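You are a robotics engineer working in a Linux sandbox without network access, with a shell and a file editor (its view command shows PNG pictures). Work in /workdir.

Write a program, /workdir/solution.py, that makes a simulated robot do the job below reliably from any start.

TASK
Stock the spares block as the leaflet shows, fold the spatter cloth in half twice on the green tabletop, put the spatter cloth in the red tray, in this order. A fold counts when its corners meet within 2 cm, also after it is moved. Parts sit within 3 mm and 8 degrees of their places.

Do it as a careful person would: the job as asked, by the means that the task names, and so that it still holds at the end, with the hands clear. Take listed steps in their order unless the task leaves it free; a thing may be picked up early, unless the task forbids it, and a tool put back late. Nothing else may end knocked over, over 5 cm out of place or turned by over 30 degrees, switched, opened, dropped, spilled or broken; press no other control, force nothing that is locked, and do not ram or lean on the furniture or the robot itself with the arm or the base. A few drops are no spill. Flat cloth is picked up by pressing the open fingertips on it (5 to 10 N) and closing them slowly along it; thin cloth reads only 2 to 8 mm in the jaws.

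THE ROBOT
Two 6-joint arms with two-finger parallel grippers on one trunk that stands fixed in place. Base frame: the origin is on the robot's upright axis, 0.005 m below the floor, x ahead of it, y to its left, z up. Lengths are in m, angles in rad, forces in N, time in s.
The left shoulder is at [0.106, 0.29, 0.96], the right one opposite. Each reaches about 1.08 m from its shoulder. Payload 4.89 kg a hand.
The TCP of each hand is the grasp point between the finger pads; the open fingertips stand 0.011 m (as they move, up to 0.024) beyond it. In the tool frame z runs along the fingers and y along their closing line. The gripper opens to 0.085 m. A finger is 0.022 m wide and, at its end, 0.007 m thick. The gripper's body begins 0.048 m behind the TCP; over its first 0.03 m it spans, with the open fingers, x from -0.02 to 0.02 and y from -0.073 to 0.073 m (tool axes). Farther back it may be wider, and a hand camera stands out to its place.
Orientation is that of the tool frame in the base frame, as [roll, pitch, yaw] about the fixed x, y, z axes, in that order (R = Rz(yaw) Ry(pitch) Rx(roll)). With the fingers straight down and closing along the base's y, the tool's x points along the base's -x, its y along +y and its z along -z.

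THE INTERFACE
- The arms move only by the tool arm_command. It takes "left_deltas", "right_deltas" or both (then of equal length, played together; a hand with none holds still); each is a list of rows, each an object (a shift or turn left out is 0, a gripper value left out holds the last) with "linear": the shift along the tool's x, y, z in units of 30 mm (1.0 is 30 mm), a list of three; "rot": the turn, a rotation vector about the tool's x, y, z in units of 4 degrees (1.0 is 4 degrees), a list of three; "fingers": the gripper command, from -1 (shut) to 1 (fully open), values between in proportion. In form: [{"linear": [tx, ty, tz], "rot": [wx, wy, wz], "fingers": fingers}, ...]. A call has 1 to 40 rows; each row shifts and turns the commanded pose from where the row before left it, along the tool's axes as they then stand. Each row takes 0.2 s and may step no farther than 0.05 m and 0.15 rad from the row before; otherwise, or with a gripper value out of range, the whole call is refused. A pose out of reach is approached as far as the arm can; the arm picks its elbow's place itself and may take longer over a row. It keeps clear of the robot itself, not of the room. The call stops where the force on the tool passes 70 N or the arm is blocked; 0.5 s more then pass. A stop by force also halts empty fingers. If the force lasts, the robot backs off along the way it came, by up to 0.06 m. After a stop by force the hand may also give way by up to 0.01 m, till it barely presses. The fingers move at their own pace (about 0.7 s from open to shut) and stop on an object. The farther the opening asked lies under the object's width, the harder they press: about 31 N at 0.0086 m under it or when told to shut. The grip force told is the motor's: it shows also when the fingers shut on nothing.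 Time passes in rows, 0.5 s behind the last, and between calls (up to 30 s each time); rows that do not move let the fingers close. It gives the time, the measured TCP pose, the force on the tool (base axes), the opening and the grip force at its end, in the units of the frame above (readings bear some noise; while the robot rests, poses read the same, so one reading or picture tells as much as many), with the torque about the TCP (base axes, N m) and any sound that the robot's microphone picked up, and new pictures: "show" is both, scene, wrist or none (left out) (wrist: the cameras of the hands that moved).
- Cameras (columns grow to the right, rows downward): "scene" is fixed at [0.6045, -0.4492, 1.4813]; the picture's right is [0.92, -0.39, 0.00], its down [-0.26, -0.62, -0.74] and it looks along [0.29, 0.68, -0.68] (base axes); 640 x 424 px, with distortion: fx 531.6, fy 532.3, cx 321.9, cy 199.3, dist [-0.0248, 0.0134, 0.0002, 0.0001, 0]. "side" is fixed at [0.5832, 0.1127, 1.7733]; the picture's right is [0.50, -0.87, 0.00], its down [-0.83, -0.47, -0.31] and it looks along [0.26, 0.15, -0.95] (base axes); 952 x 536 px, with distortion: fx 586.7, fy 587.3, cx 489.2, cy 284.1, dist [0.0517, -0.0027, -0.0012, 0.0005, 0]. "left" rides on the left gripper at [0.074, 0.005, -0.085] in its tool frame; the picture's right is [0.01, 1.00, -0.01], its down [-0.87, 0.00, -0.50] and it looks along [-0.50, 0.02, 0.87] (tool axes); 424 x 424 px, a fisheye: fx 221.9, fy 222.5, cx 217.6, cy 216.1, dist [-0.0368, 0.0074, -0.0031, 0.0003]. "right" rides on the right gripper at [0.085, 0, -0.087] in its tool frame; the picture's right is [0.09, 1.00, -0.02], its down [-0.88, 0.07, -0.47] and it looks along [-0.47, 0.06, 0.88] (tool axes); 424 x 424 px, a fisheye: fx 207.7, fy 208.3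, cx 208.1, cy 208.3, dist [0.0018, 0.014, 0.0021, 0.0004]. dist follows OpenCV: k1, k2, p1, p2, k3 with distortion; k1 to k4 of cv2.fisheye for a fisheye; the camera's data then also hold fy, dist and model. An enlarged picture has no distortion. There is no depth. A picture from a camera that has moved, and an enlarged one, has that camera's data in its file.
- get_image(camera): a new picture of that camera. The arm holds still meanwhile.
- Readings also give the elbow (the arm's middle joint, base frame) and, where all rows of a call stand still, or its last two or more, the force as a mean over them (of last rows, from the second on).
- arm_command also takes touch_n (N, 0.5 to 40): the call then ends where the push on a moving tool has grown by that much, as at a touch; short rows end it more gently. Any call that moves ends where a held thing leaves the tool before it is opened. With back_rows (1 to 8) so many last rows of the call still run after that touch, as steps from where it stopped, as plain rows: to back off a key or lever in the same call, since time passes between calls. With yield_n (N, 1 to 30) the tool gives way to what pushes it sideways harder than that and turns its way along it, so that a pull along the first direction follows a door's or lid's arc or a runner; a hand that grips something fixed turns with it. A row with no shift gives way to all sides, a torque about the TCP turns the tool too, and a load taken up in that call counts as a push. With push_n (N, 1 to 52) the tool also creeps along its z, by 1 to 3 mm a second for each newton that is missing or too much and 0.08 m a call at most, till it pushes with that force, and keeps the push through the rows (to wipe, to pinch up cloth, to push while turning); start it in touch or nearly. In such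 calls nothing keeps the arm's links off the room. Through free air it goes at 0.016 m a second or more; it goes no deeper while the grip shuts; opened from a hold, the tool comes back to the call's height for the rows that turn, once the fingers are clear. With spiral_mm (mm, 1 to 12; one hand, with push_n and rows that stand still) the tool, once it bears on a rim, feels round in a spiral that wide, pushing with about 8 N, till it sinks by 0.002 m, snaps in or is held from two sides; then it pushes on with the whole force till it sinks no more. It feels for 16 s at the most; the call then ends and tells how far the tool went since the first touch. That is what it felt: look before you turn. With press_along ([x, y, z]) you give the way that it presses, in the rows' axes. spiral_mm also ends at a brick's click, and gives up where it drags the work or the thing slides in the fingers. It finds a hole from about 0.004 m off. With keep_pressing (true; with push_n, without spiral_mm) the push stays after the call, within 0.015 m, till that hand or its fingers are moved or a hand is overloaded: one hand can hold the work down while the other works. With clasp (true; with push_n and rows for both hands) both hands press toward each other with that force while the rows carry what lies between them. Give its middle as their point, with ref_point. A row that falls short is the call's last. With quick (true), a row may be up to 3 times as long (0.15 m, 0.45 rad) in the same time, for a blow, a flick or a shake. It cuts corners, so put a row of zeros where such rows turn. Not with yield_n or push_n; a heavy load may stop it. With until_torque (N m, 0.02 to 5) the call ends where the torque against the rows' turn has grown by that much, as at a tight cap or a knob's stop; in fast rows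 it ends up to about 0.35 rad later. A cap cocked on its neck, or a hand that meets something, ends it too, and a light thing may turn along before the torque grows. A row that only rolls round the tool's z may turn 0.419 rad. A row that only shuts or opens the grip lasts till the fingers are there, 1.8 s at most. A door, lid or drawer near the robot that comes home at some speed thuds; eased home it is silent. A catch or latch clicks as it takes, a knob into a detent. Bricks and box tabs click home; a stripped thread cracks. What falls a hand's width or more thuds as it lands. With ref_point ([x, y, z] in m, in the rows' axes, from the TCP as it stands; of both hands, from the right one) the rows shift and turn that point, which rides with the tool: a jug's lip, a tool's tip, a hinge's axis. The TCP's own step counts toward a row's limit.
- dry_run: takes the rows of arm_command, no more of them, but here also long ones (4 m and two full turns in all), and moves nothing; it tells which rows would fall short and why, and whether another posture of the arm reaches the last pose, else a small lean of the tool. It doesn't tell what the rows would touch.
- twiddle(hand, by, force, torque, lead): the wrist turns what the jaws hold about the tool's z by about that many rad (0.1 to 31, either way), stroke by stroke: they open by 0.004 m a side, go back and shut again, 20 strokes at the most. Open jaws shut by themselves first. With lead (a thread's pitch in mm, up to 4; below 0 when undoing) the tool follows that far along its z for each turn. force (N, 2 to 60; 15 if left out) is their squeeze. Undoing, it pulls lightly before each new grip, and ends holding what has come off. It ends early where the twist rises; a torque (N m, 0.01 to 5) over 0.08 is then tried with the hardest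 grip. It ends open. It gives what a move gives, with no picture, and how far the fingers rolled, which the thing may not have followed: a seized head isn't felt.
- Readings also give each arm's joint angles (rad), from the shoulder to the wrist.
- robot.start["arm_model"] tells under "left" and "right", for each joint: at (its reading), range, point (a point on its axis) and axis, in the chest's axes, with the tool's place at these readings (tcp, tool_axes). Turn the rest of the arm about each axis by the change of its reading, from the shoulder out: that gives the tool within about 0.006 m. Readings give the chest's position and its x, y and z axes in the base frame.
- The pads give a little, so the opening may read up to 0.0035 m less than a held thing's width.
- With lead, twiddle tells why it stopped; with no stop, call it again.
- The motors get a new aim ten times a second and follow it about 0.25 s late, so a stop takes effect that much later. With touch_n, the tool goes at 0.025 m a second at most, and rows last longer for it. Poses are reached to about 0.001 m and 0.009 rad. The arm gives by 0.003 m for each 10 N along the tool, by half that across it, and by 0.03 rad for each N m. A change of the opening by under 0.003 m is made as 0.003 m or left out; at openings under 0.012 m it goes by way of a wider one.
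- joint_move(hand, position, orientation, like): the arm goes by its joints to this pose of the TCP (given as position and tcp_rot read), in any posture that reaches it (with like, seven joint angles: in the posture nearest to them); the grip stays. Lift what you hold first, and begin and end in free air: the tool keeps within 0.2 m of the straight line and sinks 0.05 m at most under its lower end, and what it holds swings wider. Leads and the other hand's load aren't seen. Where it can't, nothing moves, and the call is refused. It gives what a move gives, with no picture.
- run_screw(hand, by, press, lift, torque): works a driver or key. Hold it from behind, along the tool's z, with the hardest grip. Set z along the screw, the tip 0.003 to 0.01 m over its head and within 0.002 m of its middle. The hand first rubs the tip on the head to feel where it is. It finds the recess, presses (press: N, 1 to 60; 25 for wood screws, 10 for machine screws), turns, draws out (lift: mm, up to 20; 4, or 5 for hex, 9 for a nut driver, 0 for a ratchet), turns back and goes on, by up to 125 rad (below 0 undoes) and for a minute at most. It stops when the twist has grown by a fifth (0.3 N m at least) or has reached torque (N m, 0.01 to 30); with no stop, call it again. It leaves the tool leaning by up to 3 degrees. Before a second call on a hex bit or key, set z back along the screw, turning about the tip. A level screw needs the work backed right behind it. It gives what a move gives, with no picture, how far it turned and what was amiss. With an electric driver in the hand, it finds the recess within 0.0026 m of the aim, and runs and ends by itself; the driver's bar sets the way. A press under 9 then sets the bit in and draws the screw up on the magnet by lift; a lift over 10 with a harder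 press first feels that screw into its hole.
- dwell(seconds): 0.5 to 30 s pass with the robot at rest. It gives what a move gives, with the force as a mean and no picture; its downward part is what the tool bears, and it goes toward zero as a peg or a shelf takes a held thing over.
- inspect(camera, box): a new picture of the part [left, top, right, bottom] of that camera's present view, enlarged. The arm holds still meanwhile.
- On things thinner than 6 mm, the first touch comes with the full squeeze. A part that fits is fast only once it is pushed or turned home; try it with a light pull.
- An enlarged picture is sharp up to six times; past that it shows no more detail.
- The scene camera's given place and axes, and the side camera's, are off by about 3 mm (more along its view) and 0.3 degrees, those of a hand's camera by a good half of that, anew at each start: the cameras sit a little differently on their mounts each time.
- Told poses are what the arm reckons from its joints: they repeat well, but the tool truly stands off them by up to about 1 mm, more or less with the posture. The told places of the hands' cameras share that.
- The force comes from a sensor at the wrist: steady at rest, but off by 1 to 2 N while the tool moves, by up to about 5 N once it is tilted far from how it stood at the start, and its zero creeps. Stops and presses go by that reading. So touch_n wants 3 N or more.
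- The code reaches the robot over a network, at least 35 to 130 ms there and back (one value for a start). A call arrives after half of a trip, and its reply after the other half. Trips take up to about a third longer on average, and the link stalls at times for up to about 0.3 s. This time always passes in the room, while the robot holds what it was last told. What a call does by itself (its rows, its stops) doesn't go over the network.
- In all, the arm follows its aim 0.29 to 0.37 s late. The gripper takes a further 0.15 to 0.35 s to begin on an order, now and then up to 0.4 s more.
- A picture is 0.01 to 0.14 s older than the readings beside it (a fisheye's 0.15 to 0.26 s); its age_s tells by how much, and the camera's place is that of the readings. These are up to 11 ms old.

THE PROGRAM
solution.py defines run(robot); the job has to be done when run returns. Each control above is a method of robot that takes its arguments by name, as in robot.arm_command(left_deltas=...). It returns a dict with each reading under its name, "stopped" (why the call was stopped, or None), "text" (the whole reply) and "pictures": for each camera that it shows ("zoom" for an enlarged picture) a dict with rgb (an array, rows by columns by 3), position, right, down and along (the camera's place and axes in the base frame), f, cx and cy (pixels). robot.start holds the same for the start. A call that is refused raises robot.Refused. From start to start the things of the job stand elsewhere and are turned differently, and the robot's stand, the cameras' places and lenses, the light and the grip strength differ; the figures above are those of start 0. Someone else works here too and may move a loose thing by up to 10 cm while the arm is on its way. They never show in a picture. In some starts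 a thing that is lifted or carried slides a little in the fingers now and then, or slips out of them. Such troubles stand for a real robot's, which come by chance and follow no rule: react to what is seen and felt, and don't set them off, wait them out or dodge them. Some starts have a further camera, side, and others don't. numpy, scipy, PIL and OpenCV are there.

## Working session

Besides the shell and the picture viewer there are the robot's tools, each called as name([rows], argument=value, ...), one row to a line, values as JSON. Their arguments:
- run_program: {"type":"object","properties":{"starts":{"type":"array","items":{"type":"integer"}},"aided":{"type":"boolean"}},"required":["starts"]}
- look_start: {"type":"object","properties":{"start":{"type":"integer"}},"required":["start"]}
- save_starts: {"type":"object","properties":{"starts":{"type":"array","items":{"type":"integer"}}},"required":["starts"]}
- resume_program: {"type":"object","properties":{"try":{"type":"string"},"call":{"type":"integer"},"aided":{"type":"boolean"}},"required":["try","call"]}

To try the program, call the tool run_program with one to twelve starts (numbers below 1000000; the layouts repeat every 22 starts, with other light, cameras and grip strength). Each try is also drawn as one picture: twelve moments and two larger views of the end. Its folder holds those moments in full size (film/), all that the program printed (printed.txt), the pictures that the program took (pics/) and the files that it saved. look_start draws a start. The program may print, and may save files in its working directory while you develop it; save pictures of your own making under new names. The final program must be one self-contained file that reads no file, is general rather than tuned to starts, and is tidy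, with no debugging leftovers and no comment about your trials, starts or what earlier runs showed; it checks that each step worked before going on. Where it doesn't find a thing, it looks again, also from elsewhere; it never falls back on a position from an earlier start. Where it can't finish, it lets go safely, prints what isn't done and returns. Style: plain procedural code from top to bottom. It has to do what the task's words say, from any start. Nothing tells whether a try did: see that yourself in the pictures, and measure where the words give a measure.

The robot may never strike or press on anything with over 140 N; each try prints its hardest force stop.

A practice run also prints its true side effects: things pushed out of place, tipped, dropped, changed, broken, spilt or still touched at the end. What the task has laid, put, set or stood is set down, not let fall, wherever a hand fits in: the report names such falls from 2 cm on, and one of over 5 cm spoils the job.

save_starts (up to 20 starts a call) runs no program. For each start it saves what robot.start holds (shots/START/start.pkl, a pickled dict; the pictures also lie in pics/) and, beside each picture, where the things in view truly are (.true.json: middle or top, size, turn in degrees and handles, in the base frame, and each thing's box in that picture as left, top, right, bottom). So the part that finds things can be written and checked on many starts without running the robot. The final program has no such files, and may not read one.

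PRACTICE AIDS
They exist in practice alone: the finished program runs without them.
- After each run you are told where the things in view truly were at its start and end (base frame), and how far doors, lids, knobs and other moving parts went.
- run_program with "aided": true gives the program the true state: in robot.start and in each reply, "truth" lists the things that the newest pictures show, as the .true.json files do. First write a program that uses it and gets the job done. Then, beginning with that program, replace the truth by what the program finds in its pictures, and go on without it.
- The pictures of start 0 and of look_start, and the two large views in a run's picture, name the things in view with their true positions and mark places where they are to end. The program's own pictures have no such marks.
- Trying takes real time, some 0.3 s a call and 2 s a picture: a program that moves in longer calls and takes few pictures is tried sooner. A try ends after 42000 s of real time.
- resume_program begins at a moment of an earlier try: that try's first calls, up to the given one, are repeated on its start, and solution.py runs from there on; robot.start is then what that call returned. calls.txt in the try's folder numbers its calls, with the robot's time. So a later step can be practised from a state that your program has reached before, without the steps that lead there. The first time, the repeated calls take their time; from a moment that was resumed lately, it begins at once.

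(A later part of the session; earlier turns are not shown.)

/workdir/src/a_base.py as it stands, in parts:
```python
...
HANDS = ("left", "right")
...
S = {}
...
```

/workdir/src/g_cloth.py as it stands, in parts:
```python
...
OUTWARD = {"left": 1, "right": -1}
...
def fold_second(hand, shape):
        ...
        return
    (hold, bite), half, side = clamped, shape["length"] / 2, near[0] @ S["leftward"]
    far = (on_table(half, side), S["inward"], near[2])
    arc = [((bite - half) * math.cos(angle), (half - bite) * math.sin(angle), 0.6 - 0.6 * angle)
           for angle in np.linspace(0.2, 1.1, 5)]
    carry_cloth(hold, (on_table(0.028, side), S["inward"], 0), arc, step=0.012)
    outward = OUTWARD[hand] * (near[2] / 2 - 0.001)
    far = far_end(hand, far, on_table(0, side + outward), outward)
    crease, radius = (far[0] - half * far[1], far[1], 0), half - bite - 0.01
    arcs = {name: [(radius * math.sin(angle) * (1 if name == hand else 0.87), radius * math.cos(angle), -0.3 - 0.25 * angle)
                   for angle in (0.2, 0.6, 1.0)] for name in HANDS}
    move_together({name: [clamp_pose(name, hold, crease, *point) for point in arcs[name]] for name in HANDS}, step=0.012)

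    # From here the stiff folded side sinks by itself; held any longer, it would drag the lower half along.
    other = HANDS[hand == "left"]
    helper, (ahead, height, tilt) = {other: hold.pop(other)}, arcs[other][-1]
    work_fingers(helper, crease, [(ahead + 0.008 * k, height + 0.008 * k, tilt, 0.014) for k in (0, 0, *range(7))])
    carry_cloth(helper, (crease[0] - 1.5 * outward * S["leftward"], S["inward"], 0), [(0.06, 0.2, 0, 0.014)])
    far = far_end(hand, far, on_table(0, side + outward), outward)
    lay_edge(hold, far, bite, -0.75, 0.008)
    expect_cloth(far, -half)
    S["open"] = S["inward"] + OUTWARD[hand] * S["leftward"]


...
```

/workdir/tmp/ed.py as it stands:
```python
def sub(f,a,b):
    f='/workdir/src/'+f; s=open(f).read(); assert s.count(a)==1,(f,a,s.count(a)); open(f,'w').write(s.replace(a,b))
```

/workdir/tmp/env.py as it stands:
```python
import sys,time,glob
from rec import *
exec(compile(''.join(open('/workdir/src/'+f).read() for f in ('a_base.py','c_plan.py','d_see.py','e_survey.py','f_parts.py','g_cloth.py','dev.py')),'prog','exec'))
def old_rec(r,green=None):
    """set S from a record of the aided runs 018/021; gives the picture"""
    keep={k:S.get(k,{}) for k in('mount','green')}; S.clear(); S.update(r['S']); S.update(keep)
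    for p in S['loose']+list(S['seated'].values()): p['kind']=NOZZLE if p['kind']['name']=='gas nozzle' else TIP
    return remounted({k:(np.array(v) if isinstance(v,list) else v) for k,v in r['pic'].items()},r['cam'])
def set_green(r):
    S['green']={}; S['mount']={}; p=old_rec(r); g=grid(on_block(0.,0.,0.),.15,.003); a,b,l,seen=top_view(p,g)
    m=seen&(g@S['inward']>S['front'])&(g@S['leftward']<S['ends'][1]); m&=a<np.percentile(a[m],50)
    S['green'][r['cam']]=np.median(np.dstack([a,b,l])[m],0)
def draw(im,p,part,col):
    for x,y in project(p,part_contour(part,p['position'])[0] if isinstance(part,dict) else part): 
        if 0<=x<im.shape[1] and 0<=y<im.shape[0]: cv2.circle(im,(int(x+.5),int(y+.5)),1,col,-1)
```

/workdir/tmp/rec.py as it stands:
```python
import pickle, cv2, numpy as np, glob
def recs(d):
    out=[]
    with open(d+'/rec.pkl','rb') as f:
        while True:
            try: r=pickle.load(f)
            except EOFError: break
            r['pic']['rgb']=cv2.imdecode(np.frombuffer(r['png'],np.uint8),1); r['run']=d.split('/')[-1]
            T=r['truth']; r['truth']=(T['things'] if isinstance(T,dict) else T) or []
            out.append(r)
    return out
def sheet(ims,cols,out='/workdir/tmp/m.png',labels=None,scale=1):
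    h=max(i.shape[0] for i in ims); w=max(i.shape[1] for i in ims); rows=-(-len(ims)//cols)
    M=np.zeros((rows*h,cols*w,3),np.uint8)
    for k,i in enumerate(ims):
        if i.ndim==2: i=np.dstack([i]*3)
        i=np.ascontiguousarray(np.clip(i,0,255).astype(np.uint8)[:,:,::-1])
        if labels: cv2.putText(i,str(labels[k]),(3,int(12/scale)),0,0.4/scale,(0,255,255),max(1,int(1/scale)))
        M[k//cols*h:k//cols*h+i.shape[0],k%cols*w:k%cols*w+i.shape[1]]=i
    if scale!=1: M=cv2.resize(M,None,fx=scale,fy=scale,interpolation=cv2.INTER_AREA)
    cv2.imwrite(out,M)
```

run_program(starts=[154,135,136,138,139,140,143,145], aided=true)

```text
start 154: the program ran to its end; ended at 221 s after 100 calls; force stops 0; side effects: none; picture: runs/065_start154/film.png
truly, at the start (base frame, m): spares block middle [0.783, 0.428, 0.768], turned -89.0 degrees; gas nozzle middle [0.697, 0.427, 0.77], turned 29.0 degrees; contact tip middle [0.712, 0.316, 0.751], turned 72.0 degrees; gas nozzle middle [0.663, 0.437, 0.77], turned 27.0 degrees; contact tip middle [0.703, 0.269, 0.751], turned 111.0 degrees; gas nozzle middle [0.666, 0.379, 0.77], turned 136.0 degrees; contact tip middle [0.897, 0.223, 0.751], turned 66.0 degrees; gas nozzle middle [0.701, 0.361, 0.77], turned 2.0 degrees; contact tip middle [0.778, 0.238, 0.751], turned 54.0 degrees; spatter cloth middle [0.795, 0.078, 0.746], its own corners [[0.662, 0.23, 0.746], [0.636, -0.047, 0.747], [0.929, -0.059, 0.746], [0.948, 0.185, 0.746]], 96% lying open; green tabletop top [0.943, -0.329, 0.745], turned -93.0 degrees; red tray top [0.978, 0.371, 0.749], turned -94.0 degrees; black paint tin middle [0.504, 0.686, 0.805], turned 22.0 degrees; water bottle middle [0.869, 0.695, 0.881], turned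 -29.0 degrees; flanged bronze bush middle [0.641, 0.8, 0.757], turned 42.0 degrees
truly, at the end (base frame, m): spares block middle [0.783, 0.428, 0.768], turned -89.0 degrees; gas nozzle middle [0.697, 0.427, 0.77], turned 29.0 degrees; contact tip middle [0.712, 0.316, 0.751], turned 72.0 degrees; gas nozzle middle [0.663, 0.437, 0.77], turned 27.0 degrees; contact tip middle [0.703, 0.269, 0.751], turned 111.0 degrees; gas nozzle middle [0.666, 0.379, 0.77], turned 136.0 degrees; contact tip middle [0.897, 0.223, 0.751], turned 66.0 degrees; gas nozzle middle [0.701, 0.361, 0.77], turned 2.0 degrees; contact tip middle [0.778, 0.238, 0.751], turned 54.0 degrees; spatter cloth middle [0.974, 0.356, 0.753], its own corners [[0.897, 0.318, 0.751], [0.9, 0.304, 0.752], [0.905, 0.302, 0.755], [0.901, 0.315, 0.75]], 26% lying open; green tabletop top [0.943, -0.329, 0.745], turned -93.0 degrees; red tray top [0.978, 0.371, 0.749], turned -94.0 degrees; black paint tin middle [0.504, 0.686, 0.805], turned 22.0 degrees

start 135: the program ran to its end; ended at 216 s after 99 calls; force stops 0; side effects: none; picture: runs/065_start135/film.png
truly, at the start (base frame, m): spares block middle [0.808, 0.37, 0.766], turned -88.0 degrees; gas nozzle middle [0.734, 0.411, 0.769], turned -30.0 degrees; contact tip middle [0.747, 0.266, 0.75], turned 69.0 degrees; gas nozzle middle [0.728, 0.49, 0.769], turned -54.0 degrees; contact tip middle [0.697, 0.226, 0.75], turned 79.0 degrees; gas nozzle middle [0.744, 0.35, 0.769], turned -34.0 degrees; contact tip middle [0.792, 0.183, 0.75], turned 87.0 degrees; gas nozzle middle [0.682, 0.306, 0.769], turned -128.0 degrees; contact tip middle [0.913, 0.191, 0.75], turned 83.0 degrees; spatter cloth middle [0.88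, 0.034, 0.745], its own corners [[0.741, 0.181, 0.745], [0.726, -0.097, 0.746], [1.019, -0.097, 0.745], [1.028, 0.147, 0.745]], 97% lying open; green tabletop top [0.934, -0.369, 0.744], turned -96.0 degrees; red tray top [0.994, 0.322, 0.748], turned -112.0 degrees; water bottle middle [0.57, 0.681, 0.88], turned 150.0 degrees; blue work t-shirt middle [0.749, -0.38, 0.766], its own corners (two of the hem, then the upper outer ends) [[0.843, -0.191, 0.745], [0.752, -0.323, 0.745], [0.86, -0.426, 0.756], [0.837, -0.263, 0.76]], the middle of its top edge [0.747, -0.543, 0.785], 23% lying open; flanged bronze bush middle [0.649, 0.812, 0.757], turned 3.0 degrees
truly, at the end (base frame, m): spares block middle [0.808, 0.37, 0.766], turned -88.0 degrees; gas nozzle middle [0.734, 0.411, 0.769], turned -30.0 degrees; contact tip middle [0.747, 0.266, 0.75], turned 69.0 degrees; gas nozzle middle [0.728, 0.49, 0.769], turned -54.0 degrees; contact tip middle [0.697, 0.226, 0.75], turned 79.0 degrees; gas nozzle middle [0.744, 0.35, 0.769], turned -34.0 degrees; contact tip middle [0.792, 0.183, 0.75], turned 87.0 degrees; gas nozzle middle [0.682, 0.306, 0.769], turned -128.0 degrees; contact tip middle [0.913, 0.191, 0.75], turned 83.0 degrees; spatter cloth middle [0.987, 0.309, 0.752], its own corners [[0.903, 0.294, 0.75], [0.898, 0.292, 0.752], [0.904, 0.292, 0.754], [0.906, 0.297, 0.749]], 26% lying open; green tabletop top [0.934, -0.369, 0.744], turned -96.0 degrees; red tray top [0.994, 0.322, 0.748], turned -112.0 degrees; water bottle middle [0.57, 0.681, 0.88], turned 150.0 degrees

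start 136: the program ran to its end; ended at 219 s after 99 calls; force stops 0; side effects: none; picture: runs/065_start136/film.png
truly, at the start (base frame, m): spares block middle [0.802, 0.411, 0.761], turned -108.0 degrees; gas nozzle middle [0.691, 0.477, 0.764], turned -157.0 degrees; contact tip middle [0.685, 0.263, 0.743], turned 88.0 degrees; gas nozzle middle [0.735, 0.471, 0.764], turned 104.0 degrees; contact tip middle [0.803, 0.188, 0.743], turned 88.0 degrees; gas nozzle middle [0.693, 0.332, 0.764], turned 106.0 degrees; contact tip middle [0.823, 0.262, 0.743], turned 90.0 degrees; gas nozzle middle [0.673, 0.359, 0.764], turned -139.0 degrees; contact tip middle [0.734, 0.227, 0.743], turned 83.0 degrees; spatter cloth middle [0.855, 0.032, 0.739], its own corners [[0.718, 0.18, 0.738], [0.7, -0.098, 0.74], [0.993, -0.101, 0.738], [1.005, 0.14, 0.738]], 97% lying open; green tabletop top [0.924, -0.36, 0.738], turned -95.0 degrees; red tray top [0.995, 0.284, 0.741], turned -102.0 degrees; flanged bronze bush middle [0.579, 0.802, 0.751], turned -16.0 degrees; jig star knob middle [0.449, 0.799, 0.749], turned 146.0 degrees; flanged bronze bush middle [0.655, 0.808, 0.751], turned 33.0 degrees; spacer sleeve middle [0.482, 0.856, 0.754], turned -5.0 degrees
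truly, at the end (base frame, m): spares block middle [0.802, 0.411, 0.761], turned -108.0 degrees; gas nozzle middle [0.691, 0.477, 0.764], turned -157.0 degrees; contact tip middle [0.685, 0.263, 0.743], turned 88.0 degrees; gas nozzle middle [0.735, 0.471, 0.764], turned 104.0 degrees; contact tip middle [0.803, 0.188, 0.743], turned 88.0 degrees; gas nozzle middle [0.693, 0.332, 0.764], turned 106.0 degrees; contact tip middle [0.823, 0.262, 0.743], turned 90.0 degrees; gas nozzle middle [0.673, 0.359, 0.764], turned -139.0 degrees; contact tip middle [0.734, 0.227, 0.743], turned 83.0 degrees; spatter cloth middle [0.991, 0.268, 0.745], its own corners [[0.908, 0.238, 0.744], [0.904, 0.241, 0.745], [0.912, 0.235, 0.748], [0.911, 0.243, 0.742]], 26% lying open; green tabletop top [0.924, -0.36, 0.738], turned -95.0 degrees; red tray top [0.995, 0.284, 0.741], turned -102.0 degrees

start 138: the program ran to its end; ended at 217 s after 100 calls; force stops 0; side effects: none; picture: runs/065_start138/film.png
truly, at the start (base frame, m): spares block middle [0.719, 0.531, 0.768], turned -76.0 degrees; gas nozzle middle [0.635, 0.521, 0.77], turned 147.0 degrees; contact tip middle [0.665, 0.384, 0.75], turned 114.0 degrees; gas nozzle middle [0.87, 0.602, 0.77], turned -100.0 degrees; contact tip middle [0.649, 0.324, 0.75], turned 67.0 degrees; gas nozzle middle [0.617, 0.475, 0.77], turned -146.0 degrees; contact tip middle [0.731, 0.386, 0.75], turned 118.0 degrees; gas nozzle middle [0.616, 0.39, 0.77], turned -81.0 degrees; contact tip middle [0.756, 0.336, 0.75], turned 81.0 degrees; spatter cloth middle [0.793, 0.164, 0.745], its own corners [[0.628, 0.281, 0.744], [0.667, 0.005, 0.745], [0.955, 0.063, 0.744], [0.916, 0.305, 0.744]], 97% lying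 open; green tabletop top [0.963, -0.213, 0.743], turned -87.0 degrees; red tray top [0.918, 0.436, 0.748], turned -91.0 degrees; short steel tube middle [0.455, 0.724, 0.803], turned 104.0 degrees; jig star knob middle [0.358, 0.882, 0.757], turned -128.0 degrees; flanged bronze bush middle [0.506, 0.904, 0.756], turned -25.0 degrees; flanged bronze bush middle [0.564, 0.907, 0.756], turned 12.0 degrees
truly, at the end (base frame, m): spares block middle [0.719, 0.531, 0.768], turned -76.0 degrees; gas nozzle middle [0.635, 0.521, 0.77], turned 147.0 degrees; contact tip middle [0.665, 0.384, 0.75], turned 114.0 degrees; gas nozzle middle [0.87, 0.602, 0.77], turned -100.0 degrees; contact tip middle [0.649, 0.324, 0.75], turned 67.0 degrees; gas nozzle middle [0.617, 0.475, 0.77], turned -146.0 degrees; contact tip middle [0.731, 0.386, 0.75], turned 118.0 degrees; gas nozzle middle [0.616, 0.39, 0.77], turned -81.0 degrees; contact tip middle [0.756, 0.336, 0.75], turned 81.0 degrees; spatter cloth middle [0.906, 0.442, 0.753], its own corners [[0.856, 0.519, 0.752], [0.851, 0.506, 0.752], [0.85, 0.501, 0.754], [0.855, 0.514, 0.749]], 26% lying open; green tabletop top [0.963, -0.213, 0.743], turned -87.0 degrees; red tray top [0.918, 0.436, 0.748], turned -91.0 degrees

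start 139: the program ran to its end; ended at 224 s after 99 calls; force stops 0; side effects: kit nozzle3 on the floor; picture: runs/065_start139/film.png
truly, at the start (base frame, m): spares block middle [0.723, 0.508, 0.772], turned -87.0 degrees; gas nozzle middle [0.632, 0.472, 0.774], turned 72.0 degrees; contact tip middle [0.682, 0.379, 0.754], turned 106.0 degrees; gas nozzle middle [0.634, 0.42, 0.774], turned 39.0 degrees; contact tip middle [0.65, 0.33, 0.754], turned 110.0 degrees; gas nozzle middle [0.868, 0.608, 0.774], turned 110.0 degrees; contact tip middle [0.78, 0.4, 0.754], turned 86.0 degrees; gas nozzle middle [0.638, 0.276, 0.774], turned 141.0 degrees; contact tip middle [0.772, 0.326, 0.754], turned 87.0 degrees; spatter cloth middle [0.869, 0.171, 0.75], its own corners [[0.733, 0.322, 0.749], [0.711, 0.044, 0.75], [1.004, 0.037, 0.749], [1.02, 0.281, 0.749]], 97% lying open; green tabletop top [0.981, -0.21, 0.748], turned -87.0 degrees; red tray top [0.925, 0.445, 0.752], turned -89.0 degrees; spacer sleeve middle [0.461, 0.881, 0.764], turned 12.0 degrees; flanged bronze bush middle [0.548, 0.92, 0.761], turned 50.0 degrees; jig star knob middle [0.357, 0.873, 0.76], turned -124.0 degrees
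truly, at the end (base frame, m): spares block middle [0.723, 0.508, 0.772], turned -87.0 degrees; gas nozzle middle [0.632, 0.472, 0.774], turned 72.0 degrees; contact tip middle [0.682, 0.379, 0.754], turned 106.0 degrees; gas nozzle middle [0.634, 0.42, 0.774], turned 39.0 degrees; contact tip middle [0.65, 0.33, 0.754], turned 110.0 degrees; gas nozzle middle [0.868, 0.608, 0.774], turned 110.0 degrees; contact tip middle [0.78, 0.4, 0.754], turned 86.0 degrees; gas nozzle middle [1.076, 0.12, 0.017], turned -50.0 degrees; contact tip middle [0.772, 0.326, 0.754], turned 87.0 degrees; spatter cloth middle [0.912, 0.452, 0.756], its own corners [[0.861, 0.522, 0.754], [0.853, 0.518, 0.754], [0.853, 0.514, 0.757], [0.87, 0.519, 0.753]], 26% lying open; green tabletop top [0.981, -0.21, 0.748], turned -87.0 degrees; red tray top [0.925, 0.445, 0.752], turned -89.0 degrees

start 140: the program ran to its end; ended at 227 s after 100 calls; force stops 0; side effects: kit nozzle2 on the floor; picture: runs/065_start140/film.png
truly, at the start (base frame, m): spares block middle [0.844, 0.505, 0.758], turned -82.0 degrees; gas nozzle middle [0.745, 0.622, 0.761], turned -8.0 degrees; contact tip middle [0.782, 0.378, 0.741], turned 59.0 degrees; gas nozzle middle [0.771, 0.454, 0.761], turned 175.0 degrees; contact tip middle [0.777, 0.311, 0.741], turned 82.0 degrees; gas nozzle middle [0.722, 0.287, 0.761], turned -32.0 degrees; contact tip middle [0.865, 0.361, 0.741], turned 82.0 degrees; gas nozzle middle [0.828, 0.614, 0.761], turned -80.0 degrees; contact tip middle [0.839, 0.307, 0.741], turned 85.0 degrees; spatter cloth middle [0.947, 0.153, 0.737], its own corners [[0.805, 0.298, 0.736], [0.794, 0.02, 0.737], [1.088, 0.024, 0.736], [1.093, 0.269, 0.736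]], 98% lying open; green tabletop top [1.049, -0.236, 0.735], turned -90.0 degrees; red tray top [1.021, 0.456, 0.739], turned -89.0 degrees; short steel tube middle [0.675, 0.719, 0.795], turned -73.0 degrees
truly, at the end (base frame, m): spares block middle [0.844, 0.505, 0.758], turned -82.0 degrees; gas nozzle middle [0.745, 0.622, 0.761], turned -8.0 degrees; contact tip middle [0.782, 0.378, 0.741], turned 59.0 degrees; gas nozzle middle [0.771, 0.454, 0.761], turned 175.0 degrees; contact tip middle [0.777, 0.311, 0.741], turned 82.0 degrees; gas nozzle middle [0.932, 0.336, 0.004], turned 77.0 degrees; contact tip middle [0.865, 0.361, 0.741], turned 82.0 degrees; gas nozzle middle [0.828, 0.614, 0.761], turned -80.0 degrees; contact tip middle [0.842, 0.309, 0.741], turned 80.0 degrees; spatter cloth middle [1.009, 0.436, 0.743], its own corners [[0.939, 0.375, 0.745], [0.938, 0.383, 0.744], [0.942, 0.389, 0.747], [0.953, 0.37, 0.74]], 26% lying open; green tabletop top [1.049, -0.236, 0.735], turned -90.0 degrees; red tray top [1.021, 0.456, 0.739], turned -89.0 degrees

start 143: the program ran to its end; ended at 96 s after 40 calls; force stops 0; side effects: none; picture: runs/065_start143/film.png
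truly, at the start (base frame, m): spares block middle [0.772, 0.426, 0.772], turned -98.0 degrees; gas nozzle middle [0.756, 0.54, 0.774], turned -140.0 degrees; contact tip middle [0.664, 0.304, 0.755], turned 97.0 degrees; gas nozzle middle [0.719, 0.472, 0.774], turned 145.0 degrees; contact tip middle [0.686, 0.268, 0.755], turned 87.0 degrees; gas nozzle middle [0.657, 0.118, 0.774], turned 159.0 degrees; contact tip middle [0.785, 0.236, 0.755], turned 93.0 degrees; gas nozzle middle [0.66, 0.378, 0.774], turned -84.0 degrees; contact tip middle [0.757, 0.307, 0.755], turned 105.0 degrees; spatter cloth middle [0.864, 0.074, 0.751], its own corners [[0.715, 0.211, 0.75], [0.719, -0.067, 0.752], [1.011, -0.048, 0.75], [1.004, 0.197, 0.75]], 97% lying open; green tabletop top [0.965, -0.3, 0.75], turned -91.0 degrees; red tray top [0.967, 0.364, 0.754], turned -105.0 degrees; blue work t-shirt middle [0.782, -0.328, 0.772], its own corners (two of the hem, then the upper outer ends) [[0.858, -0.131, 0.751], [0.78, -0.27, 0.751], [0.897, -0.363, 0.762], [0.859, -0.203, 0.765]], the middle of its top edge [0.795, -0.49, 0.79], 23% lying open
truly, at the end (base frame, m): spares block middle [0.772, 0.426, 0.772], turned -98.0 degrees; gas nozzle middle [0.756, 0.54, 0.774], turned -140.0 degrees; contact tip middle [0.664, 0.304, 0.755], turned 97.0 degrees; gas nozzle middle [0.719, 0.472, 0.774], turned 145.0 degrees; contact tip middle [0.686, 0.268, 0.755], turned 87.0 degrees; gas nozzle middle [0.626, 0.119, 0.774], turned 153.0 degrees; contact tip middle [0.785, 0.236, 0.755], turned 93.0 degrees; gas nozzle middle [0.66, 0.378, 0.774], turned -84.0 degrees; contact tip middle [0.757, 0.307, 0.755], turned 105.0 degrees; spatter cloth middle [0.686, 0.067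, 0.754], its own corners [[0.638, 0.196, 0.758], [0.63, -0.06, 0.761], [0.662, -0.068, 0.75], [0.667, 0.2, 0.75]], 42% lying open; green tabletop top [0.965, -0.3, 0.75], turned -91.0 degrees; red tray top [0.967, 0.364, 0.754], turned -105.0 degrees
FAILED the cloth lies in a heap

start 145: the program ran to its end; ended at 218 s after 100 calls; force stops 0; side effects: none; picture: runs/065_start145/film.png
truly, at the start (base frame, m): spares block middle [0.728, 0.439, 0.768], turned -98.0 degrees; gas nozzle middle [0.624, 0.36, 0.771], turned 45.0 degrees; contact tip middle [0.666, 0.316, 0.75], turned 98.0 degrees; gas nozzle middle [0.652, 0.521, 0.771], turned 32.0 degrees; contact tip middle [0.655, 0.278, 0.75], turned 80.0 degrees; gas nozzle middle [0.645, 0.394, 0.771], turned -112.0 degrees; contact tip middle [0.731, 0.322, 0.75], turned 87.0 degrees; gas nozzle middle [0.612, 0.214, 0.771], turned 41.0 degrees; contact tip middle [0.825, 0.28, 0.75], turned 57.0 degrees; spatter cloth middle [0.8, 0.077, 0.746], its own corners [[0.654, 0.216, 0.745], [0.654, -0.062, 0.746], [0.947, -0.047, 0.745], [0.943, 0.196, 0.745]], 96% lying open; green tabletop top [0.927, -0.293, 0.744], turned -90.0 degrees; red tray top [0.947, 0.424, 0.748], turned -90.0 degrees; blue work t-shirt middle [0.744, -0.323, 0.767], its own corners (two of the hem, then the upper outer ends) [[0.818, -0.125, 0.745], [0.741, -0.265, 0.745], [0.859, -0.357, 0.756], [0.819, -0.197, 0.76]], the middle of its top edge [0.758, -0.485, 0.785], 23% lying open; flanged bronze bush middle [0.478, 0.825, 0.757], turned 51.0 degrees
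truly, at the end (base frame, m): spares block middle [0.728, 0.439, 0.768], turned -98.0 degrees; gas nozzle middle [0.624, 0.36, 0.771], turned 45.0 degrees; contact tip middle [0.666, 0.316, 0.75], turned 98.0 degrees; gas nozzle middle [0.652, 0.521, 0.771], turned 32.0 degrees; contact tip middle [0.655, 0.278, 0.75], turned 80.0 degrees; gas nozzle middle [0.645, 0.394, 0.771], turned -112.0 degrees; contact tip middle [0.731, 0.322, 0.75], turned 87.0 degrees; gas nozzle middle [0.581, 0.215, 0.771], turned 46.0 degrees; contact tip middle [0.825, 0.28, 0.75], turned 57.0 degrees; spatter cloth middle [0.938, 0.406, 0.753], its own corners [[0.865, 0.357, 0.749], [0.866, 0.351, 0.75], [0.882, 0.348, 0.757], [0.864, 0.368, 0.749]], 26% lying open; green tabletop top [0.927, -0.293, 0.744], turned -90.0 degrees; red tray top [0.947, 0.424, 0.748], turned -90.0 degrees
```

```bash
cd /workdir/tmp && python r14.py ../runs/065_* && python s4.py ../runs/065_* && python s2.py ../runs/065_*; cat r16.py; grep -n peek ../runs/065_start143/log.txt | cut -c1-60
```

```text
065_start135 l F1 -8,5 -9,-1 | 9/9 | F2 5,2 max 14 | 15 | 10 open 0.26 
065_start136 l F1 -7,7 -8,1 | 10/10 | F2 6,-3 max 17 | 11 | 10 open 0.26 
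065_start138 l F1 -1,6 -1,0 | 7/2 | F2 -9,7 max 18 | 19 | 19 open 0.26 
065_start139 l F1 -7,3 -9,-3 | 9/9 | F2 -1,10 max 18 | 22 | 18 open 0.26 
065_start140 l F1 -12,2 -17,8 | 21/19 | F2 14,-17 max 31 | 28 | 23 open 0.26 
065_start143 l F1 -29,-4 -32,7 open 0.42 FAILED the cloth lies in a heap
065_start145 l F1 -17,-8 -16,-6 | 20/17 | F2 -9,14 max 30 | 36 | 28 open 0.26 
      STOP 77 ['move_together', 'slide_cloth', 'g', 'turn_to_edge'] stopped in row 3 (left hand): the held thing lef
065_start154 l F1 -3,6 -5,0 | 7/5 | F2 -4,14 max 17 | 19 | 18 open 0.26 
135 l b18 t-0.53/-0.58 rel seen: Tf  -1,  1 Bf  -5, -8 moved   0,  1 tip -26,-24 held Tn  14, 21 z18 END Tn   6,  1 Bn   1, -5
136 l b13 t-0.62/-0.60 rel seen: Tf   2,  1 Bf  -2, -7 moved   0,  1 tip -18,-24 held Tn  12, 24 z13 END Tn   6, -4 Bn   2,-11
138 l b17 t-0.75/-0.55 rel seen: Tf   2, -2 Bf  -6,  0 moved   1,  0 tip -27,-21 held Tn  15, 22 z9 END Tn -12,  8 Bn -16,  8
139 l b18 t-0.77/-0.34 rel seen: Tf   0,  1 Bf  -2, -8 moved   1,  3 tip -24,-24 held Tn  18, 26 z13 END Tn   0,  6 Bn  -6,  2
140 l b15 t-0.43/-0.08 rel seen: Tf  -1,  2 Bf -16,  2 moved   1,  0 tip -22,-22 held Tn  11, 15 z20 END Tn   8,-12 Bn   5,-21
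145 l b12 t-0.79/-0.57 rel seen: Tf   0, -3 Bf   6,-21 moved   2,  4 tip -20,-22 held Tn  16, 16 z12 END Tn   1,  5 Bn -14,  2
154 l b15 t-0.59/-0.56 rel seen: Tf  -1, -3 Bf -10, -4 moved   1,  0 tip -24,-21 held Tn  13, 21 z11 END Tn  -6, 13 Bn -11, 13
065_start135 b18 |l t0.95 z12 cz19 bot 42 cr  -8  -8 tip 17 end-tip -25 E  -8,  5 |r t0.95 z11 cz24 bot 38 cr -10  -8 tip 17 end-tip -26 E  -9,  1
065_start136 b15 |l t0.95 z12 cz19 bot 33 cr  -4  -4 tip 13 end-tip -20 E  -7,  7 |r t0.95 z12 cz24 bot 32 cr -11  -9 tip 17 end-tip -25 E  -8, -1
065_start138 b16 |l t0.95 z11 cz20 bot 50 cr  -7  -7 tip 16 end-tip -17 E  -1,  6 |r t0.95 z10 cz19 bot 36 cr  -7  -5 tip 19 end-tip -20 E  -1,  0
065_start139 b12 |l t0.95 z11 cz8 bot 61 cr  -8  -4 tip 12 end-tip -20 E  -7,  3 |r t0.95 z11 cz25 bot 44 cr  -9  -7 tip 18 end-tip -27 E  -9,  3
065_start140 b9 |l t0.95 z12 cz28 bot 49 cr  -8  -8 tip 9 end-tip -21 E -12,  2 |r t0.94 z11 cz20 bot 36 cr -21 -19 tip 7 end-tip -25 E -17, -8
065_start143 b14 |l t0.95 z11 cz19 bot 43 cr -67 -54 tip -22 end-tip -7 E -29, -4 |r t0.95 z11 cz20 bot 42 cr -66 -62 tip -21 end-tip -11 E -32, -7
065_start145 b12 |l t0.95 z10 cz11 bot 76 cr  -5  -4 tip 11 end-tip -29 E -17, -8 |r t0.95 z11 cz29 bot 61 cr -20 -18 tip 17 end-tip -34 E -16,  6
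065_start154 b16 |l t0.95 z12 cz19 bot 42 cr  -9  -9 tip 12 end-tip -15 E  -3,  6 |r t0.95 z12 cz18 bot 28 cr  -6  -5 tip 17 end-tip -22 E  -5,  0
from rec import *
import sys,os
R=[r for a in sys.argv[1:] for d in glob.glob(f'/workdir/runs/{a}*') for r in recs(d) if "present_view" not in r["tags"]]
R=R[-int(os.environ.get("LAST",99)):]
if os.environ.get("N"): R=[r for r in R if str(r["n"]) in os.environ["N"].split()]
sheet([cv2.resize(r["pic"]["rgb"],(int(os.environ.get("W",330)),)*2,interpolation=cv2.INTER_AREA) for r in R],int(os.environ.get("C",3)),labels=[f'{r["cam"]} {r["n"]}' for r in R])
5:  peek 29 TRUE [[30,207,289],[32,-50,293],[39,-52,0],[36,2
6:  peek 31 TRUE [[115,207,113],[115,-51,115],[43,-57,0],[43
9:  peek 35 TRUE [[9,197,19],[7,-45,20],[42,-57,0],[43,211,0
```

```bash
cd /workdir/tmp && N="29 31 35" W=300 python r16.py 065_start143
```

```text
(no output)
```

View /workdir/tmp/m.png

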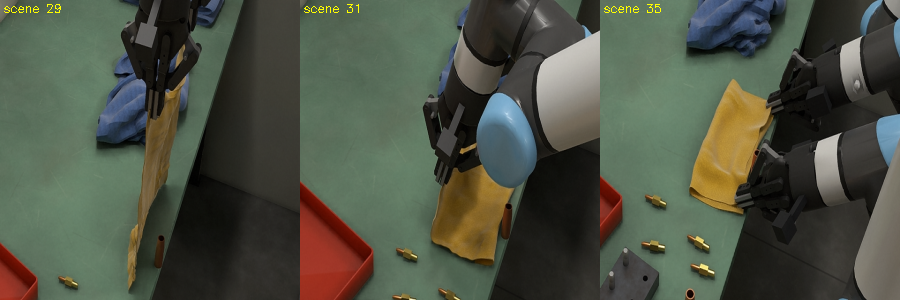

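```bash
cd /workdir/tmp && cat s3.py && W=260 python s3.py ../runs/065_start{135,136,138,154}
```

```text
# pictures of the second fold
exec(open('/workdir/tmp/env.py').read())
import os
W=int(os.environ.get('W',230)); rows=[]
for d in sys.argv[1:]:
    R=[r for r in recs(d) if "fold_second" in r["tags"] and ("peek" in r["tags"] or "seen_corner" in r["tags"])]
    row=[]
    for r in R[int(os.environ.get('A',0)):]:
        im=cv2.imdecode(np.frombuffer(r["png"],np.uint8),1) if "png" in r else r["pic"]["rgb"]
        im=cv2.resize(im,(W,W)).copy(); cv2.putText(im,d[-3:]+' %d'%r["n"],(3,14),0,.5,(255,255,0),1); row.append(im)
    rows.append(row)
n=max(map(len,rows))
cv2.imwrite('m.png',np.vstack([np.hstack(r+[r[0]*0]*(n-len(r))) for r in rows])[...,::-1])
```

View /workdir/tmp/m.png

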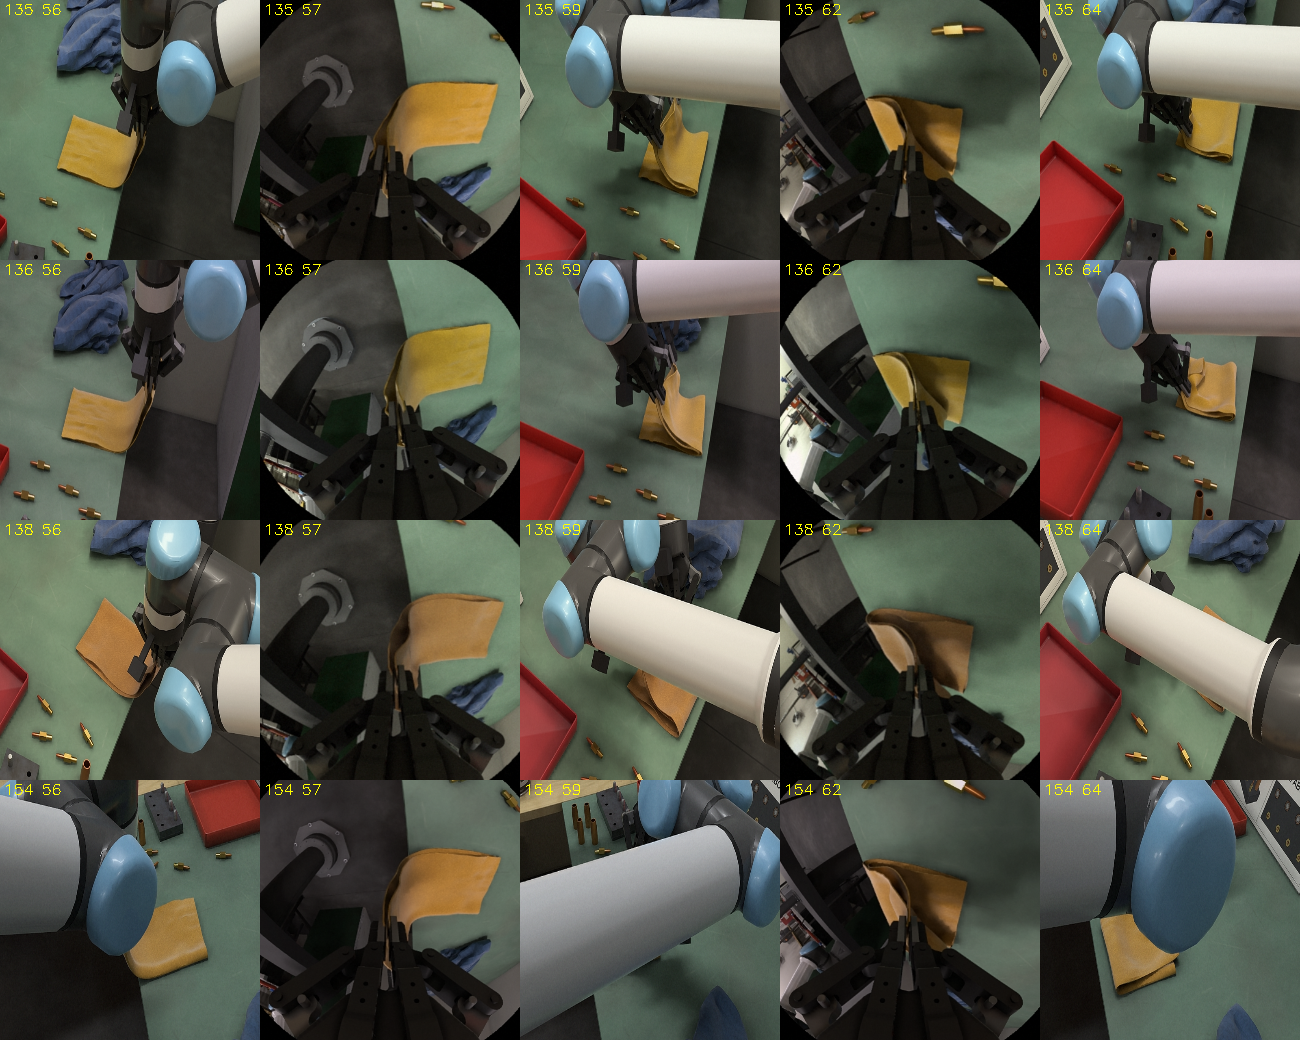

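```bash
cd /workdir/tmp && SK=4 MX=7 C=6 Z=.62 python r4.py ../runs/065_start{135,136,138,154}
```

```text
(no output)
```

View /workdir/tmp/m.png

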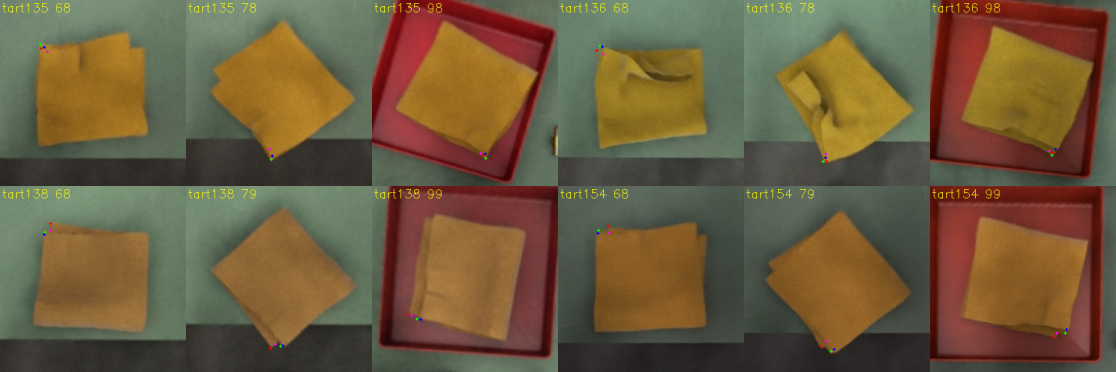

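```bash
cd /workdir/tmp && python - <<'E'
from ed import sub
sub('g_cloth.py','''    crease, radius = (far[0] - half * far[1], far[1], 0), half - bite - 0.01
    arcs = {name: [(radius * math.sin(angle) * (1 if name == hand else 0.87), radius * math.cos(angle), -0.3 - 0.25 * angle)
                   for angle in (0.2, 0.6, 1.0)] for name in HANDS}
''','''    crease = (far[0] - half * far[1] - 0.004 * OUTWARD[hand] * S["leftward"], far[1], 0)
    other, radius, angles = HANDS[hand == "left"], half - bite - 0.01, (0.2, 0.6, 1.0)
    arcs = {hand: [(radius * math.sin(angle), radius * math.cos(angle), -0.3 - 0.25 * angle) for angle in angles],
            other: [(0.84 * radius * math.sin(angle), 0.96 * radius * math.cos(angle), 0.2) for angle in angles]}
''')
sub('g_cloth.py','''    other = HANDS[hand == "left"]
''','')
E
cd .. && ./mk dev2 xc
```

```text
(no output)
```

run_program(starts=[154,135,136,138], aided=true)

```text
start 154: the program ran to its end; ended at 215 s after 100 calls; force stops 0; side effects: none; picture: runs/066_start154/film.png
truly, at the start (base frame, m): spares block middle [0.783, 0.428, 0.768], turned -89.0 degrees; gas nozzle middle [0.697, 0.427, 0.77], turned 29.0 degrees; contact tip middle [0.712, 0.316, 0.751], turned 72.0 degrees; gas nozzle middle [0.663, 0.437, 0.77], turned 27.0 degrees; contact tip middle [0.703, 0.269, 0.751], turned 111.0 degrees; gas nozzle middle [0.666, 0.379, 0.77], turned 136.0 degrees; contact tip middle [0.897, 0.223, 0.751], turned 66.0 degrees; gas nozzle middle [0.701, 0.361, 0.77], turned 2.0 degrees; contact tip middle [0.778, 0.238, 0.751], turned 54.0 degrees; spatter cloth middle [0.795, 0.078, 0.746], its own corners [[0.662, 0.23, 0.746], [0.636, -0.047, 0.747], [0.929, -0.059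, 0.746], [0.948, 0.185, 0.746]], 96% lying open; green tabletop top [0.943, -0.329, 0.745], turned -93.0 degrees; red tray top [0.978, 0.371, 0.749], turned -94.0 degrees; black paint tin middle [0.504, 0.686, 0.805], turned 22.0 degrees; water bottle middle [0.869, 0.695, 0.881], turned -29.0 degrees; flanged bronze bush middle [0.641, 0.8, 0.757], turned 42.0 degrees
truly, at the end (base frame, m): spares block middle [0.783, 0.428, 0.768], turned -89.0 degrees; gas nozzle middle [0.697, 0.427, 0.77], turned 29.0 degrees; contact tip middle [0.712, 0.316, 0.751], turned 72.0 degrees; gas nozzle middle [0.663, 0.437, 0.77], turned 27.0 degrees; contact tip middle [0.703, 0.269, 0.751], turned 111.0 degrees; gas nozzle middle [0.666, 0.379, 0.77], turned 136.0 degrees; contact tip middle [0.897, 0.223, 0.751], turned 66.0 degrees; gas nozzle middle [0.701, 0.361, 0.77], turned 2.0 degrees; contact tip middle [0.778, 0.238, 0.751], turned 54.0 degrees; spatter cloth middle [0.975, 0.361, 0.753], its own corners [[0.9, 0.318, 0.752], [0.903, 0.31, 0.753], [0.907, 0.31, 0.756], [0.903, 0.315, 0.751]], 26% lying open; green tabletop top [0.943, -0.329, 0.745], turned -93.0 degrees; red tray top [0.978, 0.371, 0.749], turned -94.0 degrees; black paint tin middle [0.504, 0.686, 0.805], turned 22.0 degrees

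start 135: the program ran to its end; ended at 223 s after 99 calls; force stops 0; side effects: none; picture: runs/066_start135/film.png
truly, at the start (base frame, m): spares block middle [0.808, 0.37, 0.766], turned -88.0 degrees; gas nozzle middle [0.734, 0.411, 0.769], turned -30.0 degrees; contact tip middle [0.747, 0.266, 0.75], turned 69.0 degrees; gas nozzle middle [0.728, 0.49, 0.769], turned -54.0 degrees; contact tip middle [0.697, 0.226, 0.75], turned 79.0 degrees; gas nozzle middle [0.744, 0.35, 0.769], turned -34.0 degrees; contact tip middle [0.792, 0.183, 0.75], turned 87.0 degrees; gas nozzle middle [0.682, 0.306, 0.769], turned -128.0 degrees; contact tip middle [0.913, 0.191, 0.75], turned 83.0 degrees; spatter cloth middle [0.88, 0.034, 0.745], its own corners [[0.741, 0.181, 0.745], [0.726, -0.097, 0.746], [1.019, -0.097, 0.745], [1.028, 0.147, 0.745]], 97% lying open; green tabletop top [0.934, -0.369, 0.744], turned -96.0 degrees; red tray top [0.994, 0.322, 0.748], turned -112.0 degrees; water bottle middle [0.57, 0.681, 0.88], turned 150.0 degrees; blue work t-shirt middle [0.749, -0.38, 0.766], its own corners (two of the hem, then the upper outer ends) [[0.843, -0.191, 0.745], [0.752, -0.323, 0.745], [0.86, -0.426, 0.756], [0.837, -0.263, 0.76]], the middle of its top edge [0.747, -0.543, 0.785], 23% lying open; flanged bronze bush middle [0.649, 0.812, 0.757], turned 3.0 degrees
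truly, at the end (base frame, m): spares block middle [0.808, 0.37, 0.766], turned -88.0 degrees; gas nozzle middle [0.734, 0.411, 0.769], turned -30.0 degrees; contact tip middle [0.747, 0.266, 0.75], turned 69.0 degrees; gas nozzle middle [0.728, 0.49, 0.769], turned -54.0 degrees; contact tip middle [0.697, 0.226, 0.75], turned 79.0 degrees; gas nozzle middle [0.744, 0.35, 0.769], turned -34.0 degrees; contact tip middle [0.792, 0.183, 0.75], turned 87.0 degrees; gas nozzle middle [0.682, 0.306, 0.769], turned -128.0 degrees; contact tip middle [0.913, 0.191, 0.75], turned 83.0 degrees; spatter cloth middle [0.982, 0.315, 0.752], its own corners [[0.901, 0.294, 0.75], [0.895, 0.289, 0.752], [0.901, 0.288, 0.754], [0.906, 0.297, 0.749]], 26% lying open; green tabletop top [0.934, -0.369, 0.744], turned -96.0 degrees; red tray top [0.994, 0.322, 0.748], turned -112.0 degrees; water bottle middle [0.57, 0.681, 0.88], turned 150.0 degrees

start 136: the program ran to its end; ended at 218 s after 100 calls; force stops 0; side effects: none; picture: runs/066_start136/film.png
truly, at the start (base frame, m): spares block middle [0.802, 0.411, 0.761], turned -108.0 degrees; gas nozzle middle [0.691, 0.477, 0.764], turned -157.0 degrees; contact tip middle [0.685, 0.263, 0.743], turned 88.0 degrees; gas nozzle middle [0.735, 0.471, 0.764], turned 104.0 degrees; contact tip middle [0.803, 0.188, 0.743], turned 88.0 degrees; gas nozzle middle [0.693, 0.332, 0.764], turned 106.0 degrees; contact tip middle [0.823, 0.262, 0.743], turned 90.0 degrees; gas nozzle middle [0.673, 0.359, 0.764], turned -139.0 degrees; contact tip middle [0.734, 0.227, 0.743], turned 83.0 degrees; spatter cloth middle [0.855, 0.032, 0.739], its own corners [[0.718, 0.18, 0.738], [0.7, -0.098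, 0.74], [0.993, -0.101, 0.738], [1.005, 0.14, 0.738]], 97% lying open; green tabletop top [0.924, -0.36, 0.738], turned -95.0 degrees; red tray top [0.995, 0.284, 0.741], turned -102.0 degrees; flanged bronze bush middle [0.579, 0.802, 0.751], turned -16.0 degrees; jig star knob middle [0.449, 0.799, 0.749], turned 146.0 degrees; flanged bronze bush middle [0.655, 0.808, 0.751], turned 33.0 degrees; spacer sleeve middle [0.482, 0.856, 0.754], turned -5.0 degrees
truly, at the end (base frame, m): spares block middle [0.802, 0.411, 0.761], turned -108.0 degrees; gas nozzle middle [0.691, 0.477, 0.764], turned -157.0 degrees; contact tip middle [0.685, 0.263, 0.743], turned 88.0 degrees; gas nozzle middle [0.735, 0.471, 0.764], turned 104.0 degrees; contact tip middle [0.803, 0.188, 0.743], turned 88.0 degrees; gas nozzle middle [0.693, 0.332, 0.764], turned 106.0 degrees; contact tip middle [0.823, 0.262, 0.743], turned 90.0 degrees; gas nozzle middle [0.673, 0.359, 0.764], turned -139.0 degrees; contact tip middle [0.734, 0.227, 0.743], turned 83.0 degrees; spatter cloth middle [0.983, 0.293, 0.745], its own corners [[0.942, 0.373, 0.744], [0.948, 0.371, 0.746], [0.945, 0.368, 0.747], [0.946, 0.372, 0.742]], 25% lying open; green tabletop top [0.924, -0.36, 0.738], turned -95.0 degrees; red tray top [0.995, 0.284, 0.741], turned -102.0 degrees

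start 138: the program ran to its end; ended at 224 s after 100 calls; force stops 0; side effects: none; picture: runs/066_start138/film.png
truly, at the start (base frame, m): spares block middle [0.719, 0.531, 0.768], turned -76.0 degrees; gas nozzle middle [0.635, 0.521, 0.77], turned 147.0 degrees; contact tip middle [0.665, 0.384, 0.75], turned 114.0 degrees; gas nozzle middle [0.87, 0.602, 0.77], turned -100.0 degrees; contact tip middle [0.649, 0.324, 0.75], turned 67.0 degrees; gas nozzle middle [0.617, 0.475, 0.77], turned -146.0 degrees; contact tip middle [0.731, 0.386, 0.75], turned 118.0 degrees; gas nozzle middle [0.616, 0.39, 0.77], turned -81.0 degrees; contact tip middle [0.756, 0.336, 0.75], turned 81.0 degrees; spatter cloth middle [0.793, 0.164, 0.745], its own corners [[0.628, 0.281, 0.744], [0.667, 0.005, 0.745], [0.955, 0.063, 0.744], [0.916, 0.305, 0.744]], 97% lying open; green tabletop top [0.963, -0.213, 0.743], turned -87.0 degrees; red tray top [0.918, 0.436, 0.748], turned -91.0 degrees; short steel tube middle [0.455, 0.724, 0.803], turned 104.0 degrees; jig star knob middle [0.358, 0.882, 0.757], turned -128.0 degrees; flanged bronze bush middle [0.506, 0.904, 0.756], turned -25.0 degrees; flanged bronze bush middle [0.564, 0.907, 0.756], turned 12.0 degrees
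truly, at the end (base frame, m): spares block middle [0.719, 0.531, 0.768], turned -76.0 degrees; gas nozzle middle [0.635, 0.521, 0.77], turned 147.0 degrees; contact tip middle [0.665, 0.384, 0.75], turned 114.0 degrees; gas nozzle middle [0.87, 0.602, 0.77], turned -100.0 degrees; contact tip middle [0.649, 0.324, 0.75], turned 67.0 degrees; gas nozzle middle [0.617, 0.475, 0.77], turned -146.0 degrees; contact tip middle [0.731, 0.386, 0.75], turned 118.0 degrees; gas nozzle middle [0.616, 0.39, 0.77], turned -81.0 degrees; contact tip middle [0.756, 0.336, 0.75], turned 81.0 degrees; spatter cloth middle [0.905, 0.442, 0.753], its own corners [[0.847, 0.513, 0.751], [0.845, 0.508, 0.752], [0.845, 0.5, 0.754], [0.849, 0.509, 0.749]], 26% lying open; green tabletop top [0.963, -0.213, 0.743], turned -87.0 degrees; red tray top [0.918, 0.436, 0.748], turned -91.0 degrees
```

```bash
cd /workdir/tmp && python r14.py ../runs/066_* && python s4.py ../runs/066_* && SK=4 MX=7 C=6 Z=.62 python r4.py ../runs/066_*
```

```text
066_start135 l F1 -8,4 -9,-1 | 8/10 | F2 6,6 max 17 | 18 | 14 open 0.26 
066_start136 l F1 -8,6 -7,-1 | 10/9 | F2 5,-3 max 11 | 10 | 7 open 0.25 
066_start138 l F1 -1,7 -4,-2 | 9/5 | F2 -3,4 max 12 | 12 | 13 open 0.26 
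066_start154 l F1 0,6 -5,0 | 8/5 | F2 -1,12 max 14 | 16 | 11 open 0.26 
135 l b16 t-0.54/0.18 rel seen: Tf  -1,  2 Bf  -4, -8 moved   0,  1 tip -23,-22 held Tn  14, 23 z16 END Tn   7,  5 Bn   3, -2
136 l b14 t-0.57/0.15 rel seen: Tf   3,  1 Bf  -1, -7 moved   1,  0 tip -20,-25 held Tn  14, 22 z15 END Tn   5, -5 Bn   1,-10
138 l b16 t-0.79/0.19 rel seen: Tf   1,  1 Bf  -6,  0 moved   3,  0 tip -23,-20 held Tn  15, 22 z9 END Tn  -5,  4 Bn -11,  4
154 l b14 t-0.60/0.20 rel seen: Tf  -1, -5 Bf  -9, -4 moved   1,  0 tip -23,-21 held Tn  14, 21 z10 END Tn  -2, 13 Bn  -8, 12
```

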